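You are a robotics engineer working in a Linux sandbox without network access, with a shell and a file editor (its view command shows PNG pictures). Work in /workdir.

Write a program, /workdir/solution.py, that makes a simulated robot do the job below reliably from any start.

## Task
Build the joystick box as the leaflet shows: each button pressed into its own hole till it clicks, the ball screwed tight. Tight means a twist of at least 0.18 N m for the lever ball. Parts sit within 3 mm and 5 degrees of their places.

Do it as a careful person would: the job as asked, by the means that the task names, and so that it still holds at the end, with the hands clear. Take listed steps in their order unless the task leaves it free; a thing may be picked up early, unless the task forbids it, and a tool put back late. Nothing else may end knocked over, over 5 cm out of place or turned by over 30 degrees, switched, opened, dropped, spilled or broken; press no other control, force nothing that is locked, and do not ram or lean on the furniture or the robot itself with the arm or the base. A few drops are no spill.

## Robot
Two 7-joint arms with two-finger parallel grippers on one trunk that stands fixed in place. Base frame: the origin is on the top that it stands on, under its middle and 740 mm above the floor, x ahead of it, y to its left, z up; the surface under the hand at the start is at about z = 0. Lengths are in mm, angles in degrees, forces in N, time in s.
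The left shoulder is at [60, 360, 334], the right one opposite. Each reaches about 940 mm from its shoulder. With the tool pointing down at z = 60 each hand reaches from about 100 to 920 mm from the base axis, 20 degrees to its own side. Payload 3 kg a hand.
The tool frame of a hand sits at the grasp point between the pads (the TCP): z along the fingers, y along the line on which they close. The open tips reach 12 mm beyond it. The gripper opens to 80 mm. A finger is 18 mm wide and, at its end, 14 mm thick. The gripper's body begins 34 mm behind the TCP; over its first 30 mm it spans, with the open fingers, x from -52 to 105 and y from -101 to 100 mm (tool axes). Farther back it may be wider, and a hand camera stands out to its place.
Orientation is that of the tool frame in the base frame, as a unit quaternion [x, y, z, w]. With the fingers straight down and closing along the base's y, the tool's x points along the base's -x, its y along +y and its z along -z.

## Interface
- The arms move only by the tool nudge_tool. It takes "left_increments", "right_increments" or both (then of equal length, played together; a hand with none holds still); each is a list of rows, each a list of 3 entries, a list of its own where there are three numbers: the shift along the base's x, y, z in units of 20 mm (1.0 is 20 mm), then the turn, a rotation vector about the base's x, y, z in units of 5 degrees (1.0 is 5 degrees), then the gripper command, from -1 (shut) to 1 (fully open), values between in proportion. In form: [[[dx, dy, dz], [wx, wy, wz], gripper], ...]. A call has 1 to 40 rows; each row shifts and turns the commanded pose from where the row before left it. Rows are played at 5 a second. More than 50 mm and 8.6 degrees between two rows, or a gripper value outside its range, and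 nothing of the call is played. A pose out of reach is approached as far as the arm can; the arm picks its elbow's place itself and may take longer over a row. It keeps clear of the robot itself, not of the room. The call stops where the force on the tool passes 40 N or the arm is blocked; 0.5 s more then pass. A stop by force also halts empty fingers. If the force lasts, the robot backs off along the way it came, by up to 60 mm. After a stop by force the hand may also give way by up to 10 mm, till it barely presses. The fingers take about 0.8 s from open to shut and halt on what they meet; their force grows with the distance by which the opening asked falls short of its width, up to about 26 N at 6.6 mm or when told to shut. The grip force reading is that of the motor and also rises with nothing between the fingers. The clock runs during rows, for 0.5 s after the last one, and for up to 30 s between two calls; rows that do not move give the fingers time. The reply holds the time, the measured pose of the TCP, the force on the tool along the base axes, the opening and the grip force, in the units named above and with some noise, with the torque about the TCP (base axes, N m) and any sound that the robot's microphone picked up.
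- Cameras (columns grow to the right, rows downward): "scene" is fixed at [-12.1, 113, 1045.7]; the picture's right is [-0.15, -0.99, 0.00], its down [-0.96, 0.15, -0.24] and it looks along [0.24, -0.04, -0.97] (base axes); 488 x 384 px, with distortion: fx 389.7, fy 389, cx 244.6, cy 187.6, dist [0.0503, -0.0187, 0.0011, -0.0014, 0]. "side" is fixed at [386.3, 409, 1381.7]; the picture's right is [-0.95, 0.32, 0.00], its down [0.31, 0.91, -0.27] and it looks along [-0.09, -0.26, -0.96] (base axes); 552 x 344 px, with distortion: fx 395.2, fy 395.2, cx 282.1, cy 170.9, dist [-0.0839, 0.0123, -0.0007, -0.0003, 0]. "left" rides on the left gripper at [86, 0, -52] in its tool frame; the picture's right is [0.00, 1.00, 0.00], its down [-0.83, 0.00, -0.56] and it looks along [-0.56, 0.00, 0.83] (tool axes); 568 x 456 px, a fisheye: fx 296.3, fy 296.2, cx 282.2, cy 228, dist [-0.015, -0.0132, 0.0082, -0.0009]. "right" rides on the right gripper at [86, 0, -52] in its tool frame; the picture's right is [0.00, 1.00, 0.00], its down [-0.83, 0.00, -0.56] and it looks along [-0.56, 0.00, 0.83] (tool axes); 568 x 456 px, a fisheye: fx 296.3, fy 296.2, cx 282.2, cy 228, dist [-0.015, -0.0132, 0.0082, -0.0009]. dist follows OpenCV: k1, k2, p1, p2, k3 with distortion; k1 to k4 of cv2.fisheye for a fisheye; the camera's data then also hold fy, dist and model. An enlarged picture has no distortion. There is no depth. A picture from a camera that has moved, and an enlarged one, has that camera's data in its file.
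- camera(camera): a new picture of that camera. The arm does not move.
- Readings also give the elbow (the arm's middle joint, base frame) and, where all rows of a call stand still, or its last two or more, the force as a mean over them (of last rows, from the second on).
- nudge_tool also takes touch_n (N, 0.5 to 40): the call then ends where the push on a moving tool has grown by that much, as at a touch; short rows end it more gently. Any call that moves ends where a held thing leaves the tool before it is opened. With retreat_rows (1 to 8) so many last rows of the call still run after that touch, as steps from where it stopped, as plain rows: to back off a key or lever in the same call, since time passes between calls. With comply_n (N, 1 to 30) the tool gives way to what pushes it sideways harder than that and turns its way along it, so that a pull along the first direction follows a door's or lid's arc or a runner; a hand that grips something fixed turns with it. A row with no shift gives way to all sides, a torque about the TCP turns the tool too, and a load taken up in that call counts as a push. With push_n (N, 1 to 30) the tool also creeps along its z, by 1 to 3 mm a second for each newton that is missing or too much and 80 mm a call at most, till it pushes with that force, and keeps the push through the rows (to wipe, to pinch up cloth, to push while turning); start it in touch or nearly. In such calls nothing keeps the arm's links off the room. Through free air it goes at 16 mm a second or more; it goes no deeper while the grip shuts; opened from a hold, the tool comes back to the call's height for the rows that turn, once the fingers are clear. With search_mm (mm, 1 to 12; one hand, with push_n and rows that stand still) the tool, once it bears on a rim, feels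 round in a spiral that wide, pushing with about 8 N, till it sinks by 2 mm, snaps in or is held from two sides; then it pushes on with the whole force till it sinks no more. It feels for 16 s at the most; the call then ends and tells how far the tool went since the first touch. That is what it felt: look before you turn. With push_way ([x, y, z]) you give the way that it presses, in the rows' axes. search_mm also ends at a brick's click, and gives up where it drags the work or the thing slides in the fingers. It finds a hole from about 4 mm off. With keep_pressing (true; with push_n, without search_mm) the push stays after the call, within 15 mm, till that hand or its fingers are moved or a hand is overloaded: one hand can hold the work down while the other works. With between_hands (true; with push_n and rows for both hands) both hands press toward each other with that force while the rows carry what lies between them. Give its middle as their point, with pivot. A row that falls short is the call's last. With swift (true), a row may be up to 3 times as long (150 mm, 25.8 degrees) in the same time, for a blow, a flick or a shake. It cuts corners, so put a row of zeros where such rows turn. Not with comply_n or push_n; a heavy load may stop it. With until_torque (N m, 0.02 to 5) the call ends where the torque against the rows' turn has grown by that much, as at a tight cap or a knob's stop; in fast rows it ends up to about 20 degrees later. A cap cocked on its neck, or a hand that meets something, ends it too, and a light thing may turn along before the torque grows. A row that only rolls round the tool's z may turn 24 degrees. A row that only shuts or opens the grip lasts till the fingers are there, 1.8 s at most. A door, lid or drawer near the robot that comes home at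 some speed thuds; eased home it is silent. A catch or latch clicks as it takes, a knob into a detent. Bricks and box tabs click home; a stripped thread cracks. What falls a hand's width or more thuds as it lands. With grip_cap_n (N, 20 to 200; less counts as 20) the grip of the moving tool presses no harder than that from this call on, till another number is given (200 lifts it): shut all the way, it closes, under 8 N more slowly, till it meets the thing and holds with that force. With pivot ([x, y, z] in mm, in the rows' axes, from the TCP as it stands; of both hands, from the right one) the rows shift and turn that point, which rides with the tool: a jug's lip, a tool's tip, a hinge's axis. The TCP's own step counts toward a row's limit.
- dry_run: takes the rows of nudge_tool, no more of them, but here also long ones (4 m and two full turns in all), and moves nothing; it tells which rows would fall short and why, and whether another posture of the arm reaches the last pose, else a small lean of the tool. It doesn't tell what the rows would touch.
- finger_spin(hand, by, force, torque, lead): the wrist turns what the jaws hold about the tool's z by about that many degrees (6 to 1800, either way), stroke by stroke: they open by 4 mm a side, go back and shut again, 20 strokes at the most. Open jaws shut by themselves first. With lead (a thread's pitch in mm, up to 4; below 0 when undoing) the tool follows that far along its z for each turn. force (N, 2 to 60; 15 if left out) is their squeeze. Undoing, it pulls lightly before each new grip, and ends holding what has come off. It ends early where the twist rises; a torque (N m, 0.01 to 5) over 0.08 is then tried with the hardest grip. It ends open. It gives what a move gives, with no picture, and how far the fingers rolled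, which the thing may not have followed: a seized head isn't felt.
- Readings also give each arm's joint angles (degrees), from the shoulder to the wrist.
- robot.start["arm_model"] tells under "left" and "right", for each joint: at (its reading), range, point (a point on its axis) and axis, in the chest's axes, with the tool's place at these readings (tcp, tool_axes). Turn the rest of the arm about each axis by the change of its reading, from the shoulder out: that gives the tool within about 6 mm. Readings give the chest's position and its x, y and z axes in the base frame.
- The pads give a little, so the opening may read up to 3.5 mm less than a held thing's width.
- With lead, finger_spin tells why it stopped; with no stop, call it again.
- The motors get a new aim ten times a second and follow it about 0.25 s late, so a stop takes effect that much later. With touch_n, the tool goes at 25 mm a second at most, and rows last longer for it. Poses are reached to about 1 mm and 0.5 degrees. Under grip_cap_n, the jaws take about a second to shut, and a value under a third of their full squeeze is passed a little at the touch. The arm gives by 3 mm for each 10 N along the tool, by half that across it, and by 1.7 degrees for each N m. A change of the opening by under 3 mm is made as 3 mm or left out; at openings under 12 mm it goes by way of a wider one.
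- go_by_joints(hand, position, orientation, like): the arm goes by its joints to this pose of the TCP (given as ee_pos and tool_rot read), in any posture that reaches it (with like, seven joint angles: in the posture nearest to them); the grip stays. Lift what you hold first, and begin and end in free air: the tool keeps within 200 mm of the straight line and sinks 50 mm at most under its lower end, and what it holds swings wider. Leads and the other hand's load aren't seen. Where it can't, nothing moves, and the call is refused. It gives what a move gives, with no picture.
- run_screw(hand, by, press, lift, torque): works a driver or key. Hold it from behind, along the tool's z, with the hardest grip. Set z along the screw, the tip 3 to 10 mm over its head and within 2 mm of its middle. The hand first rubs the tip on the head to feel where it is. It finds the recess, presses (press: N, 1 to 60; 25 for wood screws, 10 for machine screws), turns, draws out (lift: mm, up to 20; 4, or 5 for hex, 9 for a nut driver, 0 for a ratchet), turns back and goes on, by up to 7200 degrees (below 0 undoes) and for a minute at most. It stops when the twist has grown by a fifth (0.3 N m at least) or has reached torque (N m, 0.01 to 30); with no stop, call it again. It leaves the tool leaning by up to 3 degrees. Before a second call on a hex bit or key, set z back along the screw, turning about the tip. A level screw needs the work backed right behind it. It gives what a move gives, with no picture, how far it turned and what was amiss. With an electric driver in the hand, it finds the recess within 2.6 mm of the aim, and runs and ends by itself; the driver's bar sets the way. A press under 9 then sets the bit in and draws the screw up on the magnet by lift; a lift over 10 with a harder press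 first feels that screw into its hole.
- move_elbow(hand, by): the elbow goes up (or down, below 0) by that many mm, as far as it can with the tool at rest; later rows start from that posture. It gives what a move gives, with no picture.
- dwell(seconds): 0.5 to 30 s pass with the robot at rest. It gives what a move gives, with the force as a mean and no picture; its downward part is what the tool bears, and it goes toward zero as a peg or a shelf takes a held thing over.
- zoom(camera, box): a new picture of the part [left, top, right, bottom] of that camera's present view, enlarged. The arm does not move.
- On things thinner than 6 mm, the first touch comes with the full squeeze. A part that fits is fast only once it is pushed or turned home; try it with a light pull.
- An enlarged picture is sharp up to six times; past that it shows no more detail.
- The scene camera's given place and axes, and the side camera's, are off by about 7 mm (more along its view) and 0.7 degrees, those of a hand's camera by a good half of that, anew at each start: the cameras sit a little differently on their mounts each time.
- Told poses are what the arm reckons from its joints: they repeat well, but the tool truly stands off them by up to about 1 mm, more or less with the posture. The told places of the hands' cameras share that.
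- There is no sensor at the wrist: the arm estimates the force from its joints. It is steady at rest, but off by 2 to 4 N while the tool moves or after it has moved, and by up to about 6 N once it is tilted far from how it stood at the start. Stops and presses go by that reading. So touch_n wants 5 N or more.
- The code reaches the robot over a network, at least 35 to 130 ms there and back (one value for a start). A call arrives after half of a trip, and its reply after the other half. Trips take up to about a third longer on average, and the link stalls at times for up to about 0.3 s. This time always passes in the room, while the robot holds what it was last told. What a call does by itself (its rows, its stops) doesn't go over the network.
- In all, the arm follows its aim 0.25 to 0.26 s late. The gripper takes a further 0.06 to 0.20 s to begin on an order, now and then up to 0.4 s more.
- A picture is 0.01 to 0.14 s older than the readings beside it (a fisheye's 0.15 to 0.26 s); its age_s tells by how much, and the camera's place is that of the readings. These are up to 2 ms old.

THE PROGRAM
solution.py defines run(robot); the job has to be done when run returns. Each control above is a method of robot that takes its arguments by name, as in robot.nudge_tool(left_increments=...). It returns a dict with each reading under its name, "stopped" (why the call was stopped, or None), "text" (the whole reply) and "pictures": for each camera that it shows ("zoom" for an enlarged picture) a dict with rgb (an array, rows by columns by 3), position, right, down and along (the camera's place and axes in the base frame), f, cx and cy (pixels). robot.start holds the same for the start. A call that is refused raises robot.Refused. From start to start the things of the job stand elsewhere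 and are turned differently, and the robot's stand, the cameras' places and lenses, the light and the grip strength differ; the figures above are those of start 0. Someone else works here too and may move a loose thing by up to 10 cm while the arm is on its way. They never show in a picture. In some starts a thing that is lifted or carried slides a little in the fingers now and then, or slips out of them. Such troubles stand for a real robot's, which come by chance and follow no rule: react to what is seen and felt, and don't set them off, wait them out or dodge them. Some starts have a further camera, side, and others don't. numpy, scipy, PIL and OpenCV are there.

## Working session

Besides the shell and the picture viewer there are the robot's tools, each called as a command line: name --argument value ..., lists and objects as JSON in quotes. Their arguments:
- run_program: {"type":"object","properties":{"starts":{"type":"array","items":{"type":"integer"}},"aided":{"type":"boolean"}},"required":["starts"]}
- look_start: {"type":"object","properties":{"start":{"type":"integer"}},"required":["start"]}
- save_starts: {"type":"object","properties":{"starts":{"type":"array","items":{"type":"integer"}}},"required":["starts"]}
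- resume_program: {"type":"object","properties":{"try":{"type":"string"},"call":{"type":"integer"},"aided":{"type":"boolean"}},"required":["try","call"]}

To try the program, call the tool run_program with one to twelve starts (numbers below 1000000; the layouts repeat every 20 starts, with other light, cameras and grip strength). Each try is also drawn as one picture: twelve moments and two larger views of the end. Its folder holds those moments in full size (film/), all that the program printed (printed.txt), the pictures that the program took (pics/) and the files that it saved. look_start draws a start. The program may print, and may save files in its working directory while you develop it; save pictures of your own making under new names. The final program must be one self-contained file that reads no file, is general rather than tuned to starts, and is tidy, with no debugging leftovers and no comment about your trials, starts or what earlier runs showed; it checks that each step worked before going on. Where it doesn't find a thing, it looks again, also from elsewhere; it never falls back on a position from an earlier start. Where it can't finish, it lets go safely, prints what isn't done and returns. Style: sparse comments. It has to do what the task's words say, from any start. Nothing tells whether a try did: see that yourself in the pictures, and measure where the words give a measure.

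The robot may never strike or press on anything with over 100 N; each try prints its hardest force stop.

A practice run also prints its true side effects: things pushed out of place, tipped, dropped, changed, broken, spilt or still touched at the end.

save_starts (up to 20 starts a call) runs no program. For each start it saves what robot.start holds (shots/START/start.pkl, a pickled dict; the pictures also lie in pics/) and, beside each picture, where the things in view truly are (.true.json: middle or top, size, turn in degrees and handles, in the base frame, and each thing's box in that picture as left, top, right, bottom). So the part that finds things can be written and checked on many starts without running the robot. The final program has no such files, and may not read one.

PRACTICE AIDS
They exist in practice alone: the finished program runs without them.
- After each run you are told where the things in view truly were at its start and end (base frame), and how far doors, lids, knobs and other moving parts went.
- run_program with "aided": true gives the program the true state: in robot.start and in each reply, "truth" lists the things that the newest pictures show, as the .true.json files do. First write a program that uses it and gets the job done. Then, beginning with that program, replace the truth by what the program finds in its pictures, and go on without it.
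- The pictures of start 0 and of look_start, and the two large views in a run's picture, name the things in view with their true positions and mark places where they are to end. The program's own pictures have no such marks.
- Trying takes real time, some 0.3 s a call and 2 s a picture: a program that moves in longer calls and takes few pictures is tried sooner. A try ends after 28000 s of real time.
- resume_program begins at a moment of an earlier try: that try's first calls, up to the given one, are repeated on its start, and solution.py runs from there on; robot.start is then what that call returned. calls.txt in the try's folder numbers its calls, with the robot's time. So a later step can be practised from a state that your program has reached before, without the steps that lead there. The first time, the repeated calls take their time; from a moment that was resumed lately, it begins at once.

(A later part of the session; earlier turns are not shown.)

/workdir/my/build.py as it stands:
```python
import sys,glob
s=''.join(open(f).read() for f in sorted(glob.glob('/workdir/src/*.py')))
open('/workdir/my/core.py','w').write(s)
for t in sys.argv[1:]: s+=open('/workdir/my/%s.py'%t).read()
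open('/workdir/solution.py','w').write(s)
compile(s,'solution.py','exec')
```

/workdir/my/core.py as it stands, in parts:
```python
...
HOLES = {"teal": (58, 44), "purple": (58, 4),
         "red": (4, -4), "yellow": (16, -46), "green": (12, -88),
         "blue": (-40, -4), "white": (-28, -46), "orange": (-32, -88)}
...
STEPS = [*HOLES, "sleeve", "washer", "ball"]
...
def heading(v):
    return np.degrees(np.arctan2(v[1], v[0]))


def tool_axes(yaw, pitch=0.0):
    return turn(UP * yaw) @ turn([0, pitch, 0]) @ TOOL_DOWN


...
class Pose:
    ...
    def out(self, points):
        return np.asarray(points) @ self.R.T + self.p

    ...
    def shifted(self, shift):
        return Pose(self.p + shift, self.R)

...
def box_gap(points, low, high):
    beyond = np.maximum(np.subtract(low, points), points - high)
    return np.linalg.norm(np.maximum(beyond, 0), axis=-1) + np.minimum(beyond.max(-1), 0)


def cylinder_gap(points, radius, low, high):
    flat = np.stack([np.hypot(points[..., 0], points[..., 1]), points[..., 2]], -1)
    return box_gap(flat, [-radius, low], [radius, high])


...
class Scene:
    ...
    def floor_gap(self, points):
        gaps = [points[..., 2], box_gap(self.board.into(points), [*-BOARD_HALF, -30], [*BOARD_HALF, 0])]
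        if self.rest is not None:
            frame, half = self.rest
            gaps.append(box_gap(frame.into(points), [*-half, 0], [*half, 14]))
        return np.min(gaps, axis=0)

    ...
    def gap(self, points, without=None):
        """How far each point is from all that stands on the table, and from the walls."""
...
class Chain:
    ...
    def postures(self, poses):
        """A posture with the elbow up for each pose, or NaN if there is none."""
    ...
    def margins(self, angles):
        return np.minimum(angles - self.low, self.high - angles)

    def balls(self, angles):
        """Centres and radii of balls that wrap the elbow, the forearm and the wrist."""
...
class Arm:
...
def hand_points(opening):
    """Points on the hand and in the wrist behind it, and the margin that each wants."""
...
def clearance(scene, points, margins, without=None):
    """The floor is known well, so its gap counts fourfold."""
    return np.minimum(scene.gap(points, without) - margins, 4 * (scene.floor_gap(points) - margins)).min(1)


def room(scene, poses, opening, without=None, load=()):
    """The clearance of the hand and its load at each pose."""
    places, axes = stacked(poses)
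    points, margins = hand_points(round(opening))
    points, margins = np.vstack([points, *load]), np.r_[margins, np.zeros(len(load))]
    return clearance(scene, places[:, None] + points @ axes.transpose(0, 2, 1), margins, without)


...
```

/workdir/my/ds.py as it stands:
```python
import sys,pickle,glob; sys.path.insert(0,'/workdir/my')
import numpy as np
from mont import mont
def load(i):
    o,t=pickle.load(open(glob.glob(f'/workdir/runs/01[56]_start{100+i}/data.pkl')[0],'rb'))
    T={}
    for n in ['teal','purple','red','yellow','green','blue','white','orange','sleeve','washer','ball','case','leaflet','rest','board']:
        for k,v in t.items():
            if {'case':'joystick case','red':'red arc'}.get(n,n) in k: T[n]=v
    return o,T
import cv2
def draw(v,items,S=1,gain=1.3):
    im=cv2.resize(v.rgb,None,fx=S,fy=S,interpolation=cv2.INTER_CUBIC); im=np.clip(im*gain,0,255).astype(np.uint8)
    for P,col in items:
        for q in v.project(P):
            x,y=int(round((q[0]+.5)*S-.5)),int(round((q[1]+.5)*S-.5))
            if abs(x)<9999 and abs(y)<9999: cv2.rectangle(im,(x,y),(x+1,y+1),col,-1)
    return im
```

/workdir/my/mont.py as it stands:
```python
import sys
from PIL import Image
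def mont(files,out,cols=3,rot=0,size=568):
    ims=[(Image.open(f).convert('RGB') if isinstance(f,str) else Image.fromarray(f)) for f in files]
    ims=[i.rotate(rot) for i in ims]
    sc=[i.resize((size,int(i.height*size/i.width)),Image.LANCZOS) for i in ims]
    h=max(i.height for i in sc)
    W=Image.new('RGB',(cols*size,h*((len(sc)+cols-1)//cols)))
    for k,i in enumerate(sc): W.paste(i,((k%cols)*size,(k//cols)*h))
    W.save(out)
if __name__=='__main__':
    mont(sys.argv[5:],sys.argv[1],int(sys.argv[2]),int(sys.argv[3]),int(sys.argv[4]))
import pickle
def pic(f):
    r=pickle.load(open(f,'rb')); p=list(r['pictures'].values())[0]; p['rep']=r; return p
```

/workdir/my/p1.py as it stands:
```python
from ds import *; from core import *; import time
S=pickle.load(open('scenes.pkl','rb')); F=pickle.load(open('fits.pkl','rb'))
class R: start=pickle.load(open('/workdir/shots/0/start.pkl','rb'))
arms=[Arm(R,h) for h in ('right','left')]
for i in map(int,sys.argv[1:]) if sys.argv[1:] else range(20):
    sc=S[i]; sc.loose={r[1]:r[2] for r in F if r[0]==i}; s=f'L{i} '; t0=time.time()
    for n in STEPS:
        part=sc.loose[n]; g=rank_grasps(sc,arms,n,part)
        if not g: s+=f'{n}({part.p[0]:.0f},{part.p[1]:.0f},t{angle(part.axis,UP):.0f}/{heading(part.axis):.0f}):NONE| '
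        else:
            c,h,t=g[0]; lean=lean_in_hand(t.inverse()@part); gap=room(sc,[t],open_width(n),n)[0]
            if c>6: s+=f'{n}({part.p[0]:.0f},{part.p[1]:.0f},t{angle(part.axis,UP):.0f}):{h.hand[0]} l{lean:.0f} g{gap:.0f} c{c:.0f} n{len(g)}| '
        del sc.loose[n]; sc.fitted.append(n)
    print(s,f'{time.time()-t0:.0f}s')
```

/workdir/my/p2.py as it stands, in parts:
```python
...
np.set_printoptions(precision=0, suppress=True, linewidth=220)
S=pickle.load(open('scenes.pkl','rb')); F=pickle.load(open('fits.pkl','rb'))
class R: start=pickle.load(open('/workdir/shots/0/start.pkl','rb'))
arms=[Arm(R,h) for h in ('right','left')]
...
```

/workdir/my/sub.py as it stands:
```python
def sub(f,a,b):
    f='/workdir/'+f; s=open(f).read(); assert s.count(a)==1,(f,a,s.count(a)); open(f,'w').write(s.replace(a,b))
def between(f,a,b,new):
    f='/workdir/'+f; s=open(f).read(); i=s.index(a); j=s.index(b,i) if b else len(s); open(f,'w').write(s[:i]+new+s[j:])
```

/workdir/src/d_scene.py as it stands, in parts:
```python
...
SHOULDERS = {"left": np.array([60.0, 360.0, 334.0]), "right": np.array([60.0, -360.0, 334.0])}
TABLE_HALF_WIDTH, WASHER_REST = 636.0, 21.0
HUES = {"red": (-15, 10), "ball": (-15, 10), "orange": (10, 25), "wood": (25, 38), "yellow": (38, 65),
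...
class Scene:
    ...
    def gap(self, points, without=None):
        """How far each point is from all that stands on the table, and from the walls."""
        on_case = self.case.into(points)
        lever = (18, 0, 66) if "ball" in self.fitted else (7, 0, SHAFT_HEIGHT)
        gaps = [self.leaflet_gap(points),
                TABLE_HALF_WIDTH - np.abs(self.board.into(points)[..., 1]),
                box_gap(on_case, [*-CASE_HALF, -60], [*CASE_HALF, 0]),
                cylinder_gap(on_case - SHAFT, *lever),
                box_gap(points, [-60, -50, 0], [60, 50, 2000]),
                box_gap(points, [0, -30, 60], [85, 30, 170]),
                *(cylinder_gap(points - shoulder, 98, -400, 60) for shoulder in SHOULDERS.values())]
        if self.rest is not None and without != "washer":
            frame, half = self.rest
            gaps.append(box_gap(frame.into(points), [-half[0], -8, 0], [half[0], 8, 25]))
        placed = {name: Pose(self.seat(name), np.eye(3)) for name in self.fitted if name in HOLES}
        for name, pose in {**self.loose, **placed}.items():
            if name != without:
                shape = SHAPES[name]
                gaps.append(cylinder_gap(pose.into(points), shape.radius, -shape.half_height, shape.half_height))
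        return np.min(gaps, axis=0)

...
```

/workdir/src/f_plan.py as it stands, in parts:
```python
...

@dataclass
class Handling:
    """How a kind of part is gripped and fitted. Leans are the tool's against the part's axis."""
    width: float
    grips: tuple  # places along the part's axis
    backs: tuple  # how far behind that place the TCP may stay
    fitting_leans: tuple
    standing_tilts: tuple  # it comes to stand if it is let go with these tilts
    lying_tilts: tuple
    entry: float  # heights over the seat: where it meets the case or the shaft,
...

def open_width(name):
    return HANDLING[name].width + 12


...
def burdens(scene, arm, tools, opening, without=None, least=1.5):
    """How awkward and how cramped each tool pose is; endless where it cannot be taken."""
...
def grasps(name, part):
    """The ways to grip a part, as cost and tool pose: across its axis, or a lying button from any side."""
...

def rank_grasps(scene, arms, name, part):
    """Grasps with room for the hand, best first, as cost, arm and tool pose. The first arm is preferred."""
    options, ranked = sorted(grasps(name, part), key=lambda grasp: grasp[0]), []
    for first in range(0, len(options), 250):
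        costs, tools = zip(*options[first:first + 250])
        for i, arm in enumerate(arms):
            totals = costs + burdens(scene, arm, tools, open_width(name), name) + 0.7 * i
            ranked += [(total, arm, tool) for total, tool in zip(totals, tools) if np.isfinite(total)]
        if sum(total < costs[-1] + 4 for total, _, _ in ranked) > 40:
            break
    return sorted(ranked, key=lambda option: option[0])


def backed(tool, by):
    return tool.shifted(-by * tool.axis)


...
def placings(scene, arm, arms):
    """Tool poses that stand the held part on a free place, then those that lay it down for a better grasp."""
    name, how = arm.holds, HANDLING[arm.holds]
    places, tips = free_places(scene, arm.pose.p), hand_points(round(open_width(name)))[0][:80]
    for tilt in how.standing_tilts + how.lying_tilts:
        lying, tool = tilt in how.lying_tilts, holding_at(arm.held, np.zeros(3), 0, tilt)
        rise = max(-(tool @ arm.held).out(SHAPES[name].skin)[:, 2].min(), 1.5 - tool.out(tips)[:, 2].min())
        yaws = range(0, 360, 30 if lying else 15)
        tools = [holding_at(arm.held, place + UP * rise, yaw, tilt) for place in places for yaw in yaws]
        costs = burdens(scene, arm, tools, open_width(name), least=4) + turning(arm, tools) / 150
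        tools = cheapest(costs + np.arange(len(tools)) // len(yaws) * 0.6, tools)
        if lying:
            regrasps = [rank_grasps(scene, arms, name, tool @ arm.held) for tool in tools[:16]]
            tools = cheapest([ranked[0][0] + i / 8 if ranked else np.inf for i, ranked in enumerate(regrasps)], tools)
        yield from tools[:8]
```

View /tmp/m.png

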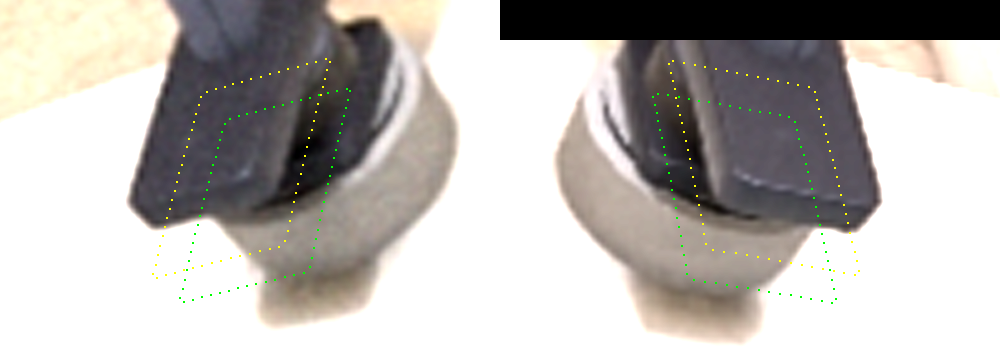

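```bash
cd /workdir/my && python3 - <<'E'
from sub import *
sub('src/d_scene.py','''                box_gap(points, [-60, -50, 0], [60, 50, 2000]),
                box_gap(points, [0, -30, 60], [85, 30, 170]),
                *(cylinder_gap(points - shoulder, 98, -400, 60) for shoulder in SHOULDERS.values())]
''','''                cylinder_gap(points, 50, 0, 95),
                *(box_gap(points, *box) for box in MAST_BOXES),
                *(cylinder_gap(points - shoulder, 87, -400, 60) for shoulder in SHOULDERS.values())]
''')
sub('src/d_scene.py','''TABLE_HALF_WIDTH,''' if False else '''TABLE_HALF_WIDTH, WASHER_REST =''','''MAST_BOXES = [((-200, -26, 95), (88, 26, 130)), ((-200, -30, 95), (50, 30, 2000))]
TABLE_HALF_WIDTH, WASHER_REST =''')
E
python3 build.py; python3 p1.py 14 17 6 16 10; python3 p2.py 14:red | head -7
```

```text
L14 teal(243,-353,t83):r l88 g11 c22 n102| red(149,-270,t83):l l-100 g2 c29 n1| white(68,-171,t0):r l30 g10 c7 n36| ball(290,437,t0):l l-5 g10 c9 n269|  9s
L17 red(111,-209,t0):l l35 g10 c7 n49| green(155,16,t82):r l98 g2 c29 n1|  7s
L6 red(246,-398,t0):r l35 g21 c6 n99| white(108,-231,t0):r l50 g10 c11 n36|  7s
L16 red(196,-207,t83):l l-83 g13 c22 n70| orange(195,-249,t83):l l-95 g24 c18 n58|  6s
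L10 white(151,-130,t83):r l120 g25 c18 n80|  9s
14:red [ 149. -270.   16.] [-99.   2.  12.] near {} case [335.  85.  59.]
   r c17 lean 125 tail [67. 10. 73.] q [ 36.  13.  -2. 173.  31.  37.   6.] mg 1 arm 18 hand -1
   r c17 lean 120 tail [60. 10. 79.] q [ 38.  11.   0. 176.  33.  32.   6.] mg -2 arm 8 hand -5
   r c20 lean 123 tail [64. -8. 77.] q [ 34.  11.  -4. 175.  43.  36.  -7.] mg -1 arm 13 hand -5
   l c20 lean -100 tail [30. 17. 94.] q [ 71.  42.   9. 109.  30.  27. -99.] mg 57 arm 10 hand 2
   l c20 lean -93 tail [17. 30. 94.] q [ 71.  41.  12. 115.  29.  11. -69.] mg 44 arm 5 hand 1
   l c20 lean -95 tail [21. 27. 94.] q [ 71.  41.  11. 113.  31.  15. -78.] mg 48 arm 9 hand 1
```

```bash
cd /workdir/my && cat > e9.py <<'E'
import pickle,numpy as np,cv2
def plane(s,c,a,b):
    p=pickle.load(open(f'/workdir/shots/{s}/start.pkl','rb'))['pictures'][c]; H,W=p['rgb'].shape[:2]
    R=np.array([p['right'],p['down'],p['along']]).T
    d=[R@np.r_[(q[0]*W/480-p['cx'])/p['f'],(q[1]*H/360-p['cy'])/p['f'],1] for q in (a,b)]
    n=np.cross(*d); n/=np.linalg.norm(n); return n,n@np.array(p['position'])
PL=[plane(14,'scene',(205,234),(60,282)),plane(14,'side',(259,125),(271,2)),plane(17,'side',(318,152),(440,2)),plane(0,'scene',(290,270),(375,355)),plane(0,'side',(312,125),(405,2))]
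for z in (150,250,400,600):
    A=np.array([n[:2] for n,_ in PL]); b=np.array([d-n[2]*z for n,d in PL]); x=np.linalg.lstsq(A,b)[0]; print(z,x.round(),(A@x-b).round())
E
python3 e9.py
```

```text
150 [-32.   2.] [-1.  4. -8. -6. 10.]
250 [-53.   2.] [ -1.   7. -13.  -2.   8.]
400 [-85.   3.] [ -0.  11. -21.   4.   5.]
600 [-128.    4.] [  0.  17. -31.  13.   2.]
```

```bash
cd /workdir/my && python3 - <<'E'
from sub import *
sub('src/d_scene.py','((-200, -30, 95), (50, 30, 2000))','((-200, -30, 95), (20, 30, 2000))')
between('src/f_plan.py','def rank_grasps(','def backed(','''def rank_grasps(scene, arms, name, part):
    """Grasps with room for the hand, best first. In a tight spot, wide open jaws may sweep a button to their middle."""
    options, ranked = sorted(grasps(name, part), key=lambda grasp: grasp[0]), []
    for aside, first in product((0, 15, -15) if name in HOLES else (0,), range(0, len(options), 250)):
        costs = np.array([cost + abs(aside) / 3 for cost, _ in options[first:first + 250]])
        if sum(grasp.cost < costs[0] + 4 for grasp in ranked) > 40:
            continue
        tools = [tool.shifted(aside * tool.R[:, 1]) for _, tool in options[first:first + 250]]
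        opening = open_width(name) + 2 * abs(aside)
        for i, arm in enumerate(arms):
            totals = costs + burdens(scene, arm, tools, opening, name) + 0.7 * i
            ranked += [Grasp(total, arm, tool, opening) for total, tool in zip(totals, tools) if np.isfinite(total)]
    return sorted(ranked, key=lambda grasp: grasp.cost)


''')
sub('src/f_plan.py','''def open_width(name):''','''@dataclass
class Grasp:
    cost: float
    arm: Arm
    tool: Pose
    opening: float


def open_width(name):''')
sub('src/f_plan.py','ranked[0][0] + i / 8','ranked[0].cost + i / 8')
E
python3 build.py; sed -i 's/c,h,t=g\[0\];/c,h,t,op=g[0].cost,g[0].arm,g[0].tool,g[0].opening;/; s/open_width(n),n)/op,n)/; s/ n{len(g)}| / n{len(g)} o{op:.0f}| /' p1.py; python3 p1.py 14 17 6 16 10 13 2
```

```text
L14 teal(243,-353,t83):r l88 g11 c22 n152 o40| red(149,-270,t83):l l-100 g2 c29 n9 o46| white(68,-171,t0):r l30 g19 c7 n175 o46| ball(290,437,t0):l l-5 g10 c9 n272 o47|  13s
L17 green(155,16,t82):l l82 g7 c25 n17 o46|  11s
L6 red(246,-398,t0):r l35 g21 c6 n110 o46|  8s
L16 red(196,-207,t83):l l-83 g13 c21 n80 o46| orange(195,-249,t83):l l-85 g17 c17 n181 o46|  8s
L10 white(151,-130,t83):r l85 g20 c17 n231 o46|  11s
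L13 red(199,-288,t83):l l-90 g13 c19 n78 o46| yellow(350,-435,t83):r l60 g29 c13 n168 o46|  7s
L2  6s
```

```bash
cd /workdir/my && cat > p3.py <<'E'
from ds import *; from core import *; import time
np.set_printoptions(precision=0, suppress=True, linewidth=220)
S=pickle.load(open('scenes.pkl','rb')); F=pickle.load(open('fits.pkl','rb'))
class R: start=pickle.load(open('/workdir/shots/0/start.pkl','rb'))
arms=[Arm(R,h) for h in ('right','left')]
i,n=14,'red'
sc=S[i]; sc.loose={r[1]:r[2] for r in F if r[0]==i}; sc.fitted=STEPS[:STEPS.index(n)]
for m in sc.fitted: del sc.loose[m]
part=sc.loose[n]
def why(t,op):
    P,m=hand_points(round(op)); W=t.out(P); g=sc.gap(W,n)-m; f=4*(sc.floor_gap(W)-m)
    return f'gap {g.min():.0f} at {P[g.argmin()]} floor {f.min():.0f} at {P[f.argmin()]}'
for g in rank_grasps(sc,arms,n,part): print(g.arm.hand[0],round(g.cost),g.opening,'tail',-g.tool.axis*100,'yaw',round(heading(-g.tool.R[:,0])),why(g.tool,g.opening))
print()
T=[(Pose(part.p+part.axis*ax-R[:,2]*b+R[:,1]*a,R),46+2*abs(a),y,l,a,ax,b) for y in range(-30,121,15) for l in (40,45,50,55) for a in (0,15,-15) for ax in (0,-6) for b in (5,8) for R in [tool_axes(y,l)]]
G=np.array([room(sc,[t[0]],t[1],n)[0] for t in T])
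for k in np.argsort(-G)[:8]: print(T[k][2:],why(*T[k][:2]),[(a.chain.margins(q:=a.chain.postures([T[k][0]])).min().round(),clearance(sc,*a.chain.balls(np.nan_to_num(q))).round()) for a in arms])
E
python3 p3.py
```

```text
l 29 45.8 tail [30. 17. 94.] yaw -150 gap 2 at [-52.  20. -43.] floor 6 at [ 9. 37. 12.]
l 30 75.8 tail [30. 17. 94.] yaw -150 gap 4 at [-52.  20. -43.] floor 9 at [ 9. 52. 12.]
l 30 75.8 tail [64. -0. 77.] yaw 0 gap 5 at [105. -16. -34.] floor 20 at [-9. 38. 12.]
l 30 75.8 tail [32. 13. 94.] yaw -158 gap 4 at [105.  16. -59.] floor 19 at [105. -16. -34.]
l 31 75.8 tail [30. 17. 94.] yaw -150 gap 5 at [-52.  20. -43.] floor 6 at [ 9. 52. 12.]
l 31 75.8 tail [64. -0. 77.] yaw 0 gap 6 at [105. -16. -34.] floor 29 at [-9. 38. 12.]
l 31 75.8 tail [32. 13. 94.] yaw -158 gap 4 at [105.  16. -59.] floor 21 at [ 9. 52. 12.]
l 33 75.8 tail [33.  9. 94.] yaw -165 gap 3 at [105. -16. -59.] floor 30 at [105. -16. -34.]
l 34 75.8 tail [34.  4. 94.] yaw -173 gap 2 at [-24.  87. -34.] floor 30 at [105. -16. -34.]

(0, 45, 15, -6, 8) gap 12 at [105. -16. -34.] floor 10 at [-52. -20. -43.] [(np.float64(5.0), array([31.])), (np.float64(49.0), array([42.]))]
(0, 45, 15, 0, 8) gap 9 at [  9. -52.  12.] floor 13 at [-52. -20. -43.] [(np.float64(4.0), array([29.])), (np.float64(49.0), array([39.]))]
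(0, 40, 15, -6, 8) gap 8 at [105. -16. -34.] floor 26 at [-9. 38. 12.] [(np.float64(2.0), array([20.])), (np.float64(50.0), array([32.]))]
(0, 40, 15, -6, 5) gap 7 at [105. -16. -34.] floor 17 at [-9. 38. 12.] [(np.float64(2.0), array([21.])), (np.float64(50.0), array([30.]))]
(0, 40, 15, 0, 8) gap 6 at [105. -16. -34.] floor 29 at [-9. 38. 12.] [(np.float64(1.0), array([18.])), (np.float64(51.0), array([27.]))]
(0, 40, 15, 0, 5) gap 5 at [105. -16. -34.] floor 20 at [-9. 38. 12.] [(np.float64(1.0), array([18.])), (np.float64(51.0), array([26.]))]
(0, 45, 15, 0, 5) gap 7 at [  9. -52.  12.] floor 5 at [-52. -20. -43.] [(np.float64(4.0), array([29.])), (np.float64(49.0), array([38.]))]
(15, 45, 15, -6, 8) gap 3 at [105. -16. -34.] floor 10 at [-52. -20. -43.] [(np.float64(5.0), array([34.])), (np.float64(53.0), array([40.]))]
```

```bash
cd /workdir && grep -h " held \|over seat\|  case " runs/017_start3/printed.txt runs/018_start*/printed.txt | sed 's/\[[0-9 ]*\] *//' | awk '{k=$1; if(k=="held"){for(i=1;i<=NF;i++) if($i=="sup") h=h" "$(i+1)} else if(k=="case"){for(i=1;i<=NF;i++) if($i=="sup") c=c" "$(i+1)} else s=s" "substr($3,1,4)"/"$4} END{print "held",h; print "case",c; print "seat",s}'; grep -h "finger_spin" runs/017_start3/printed.txt | cut -c1-300
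```

```text
held  0.63 0.62 0.74 0.68 0.70 0.58 0.73 0.69 0.41 0.62 0.69 0.66 0.71 0.77 0.70 0.76 0.75 0.76 0.68 0.69 0.78 0.74 0.73 0.80 0.73 0.64 0.67 0.76 0.75 0.73 0.69 0.70 0.78
case  0.89 0.89 0.86 0.91 0.88 0.81 0.88 0.86 0.84 0.90 0.81 0.91 0.91 0.90 0.90 0.88 0.91 0.88 0.92 0.93 0.94 0.88 0.89 0.89 0.87 0.86 0.92 0.91 0.84 0.88 0.91 0.92 0.91
seat  2.10/0.38 2.19/0.36 1.73/0.34 2.13/0.39 2.29/0.38 1.60/0.33 1.58/0.36 2.02/0.38 -0.4/0.21 9,/'search_mm': 1.47/0.16 9,/'search_mm': -0.5/0.81 2.12/0.32 2.08/0.35 1.90/0.39 2.04/0.39 1.75/0.37 1.69/0.31 2.20/0.37 1.97/0.48 1.65/0.37 1.70/0.31 2.26/0.40 1.46/0.40 1.72/0.37 2.24/0.38 -0.1/0.23 1.93/0.41 1.87/0.37 2.62/0.37 1.95/0.41 2.31/0.42 1.63/0.40 1.78/0.31
[366 575]      finger_spin {'hand': 'left', 'by': 1800, 'force': 15, 'torque': 0.25, 'lead': 1.0} [372.9, 174.4, 108.3] F [-0.7, 0.9, 1.7] w 51.3 None  [1050.0]
[367 623]      finger_spin {'hand': 'left', 'by': 1800, 'force': 15, 'torque': 0.25, 'lead': 1.0} [373.0, 174.4, 105.8] F [-2.0, -1.0, 1.8] w 51.3 None the twist at the wrist rose to the torque asked for [415.0]
```

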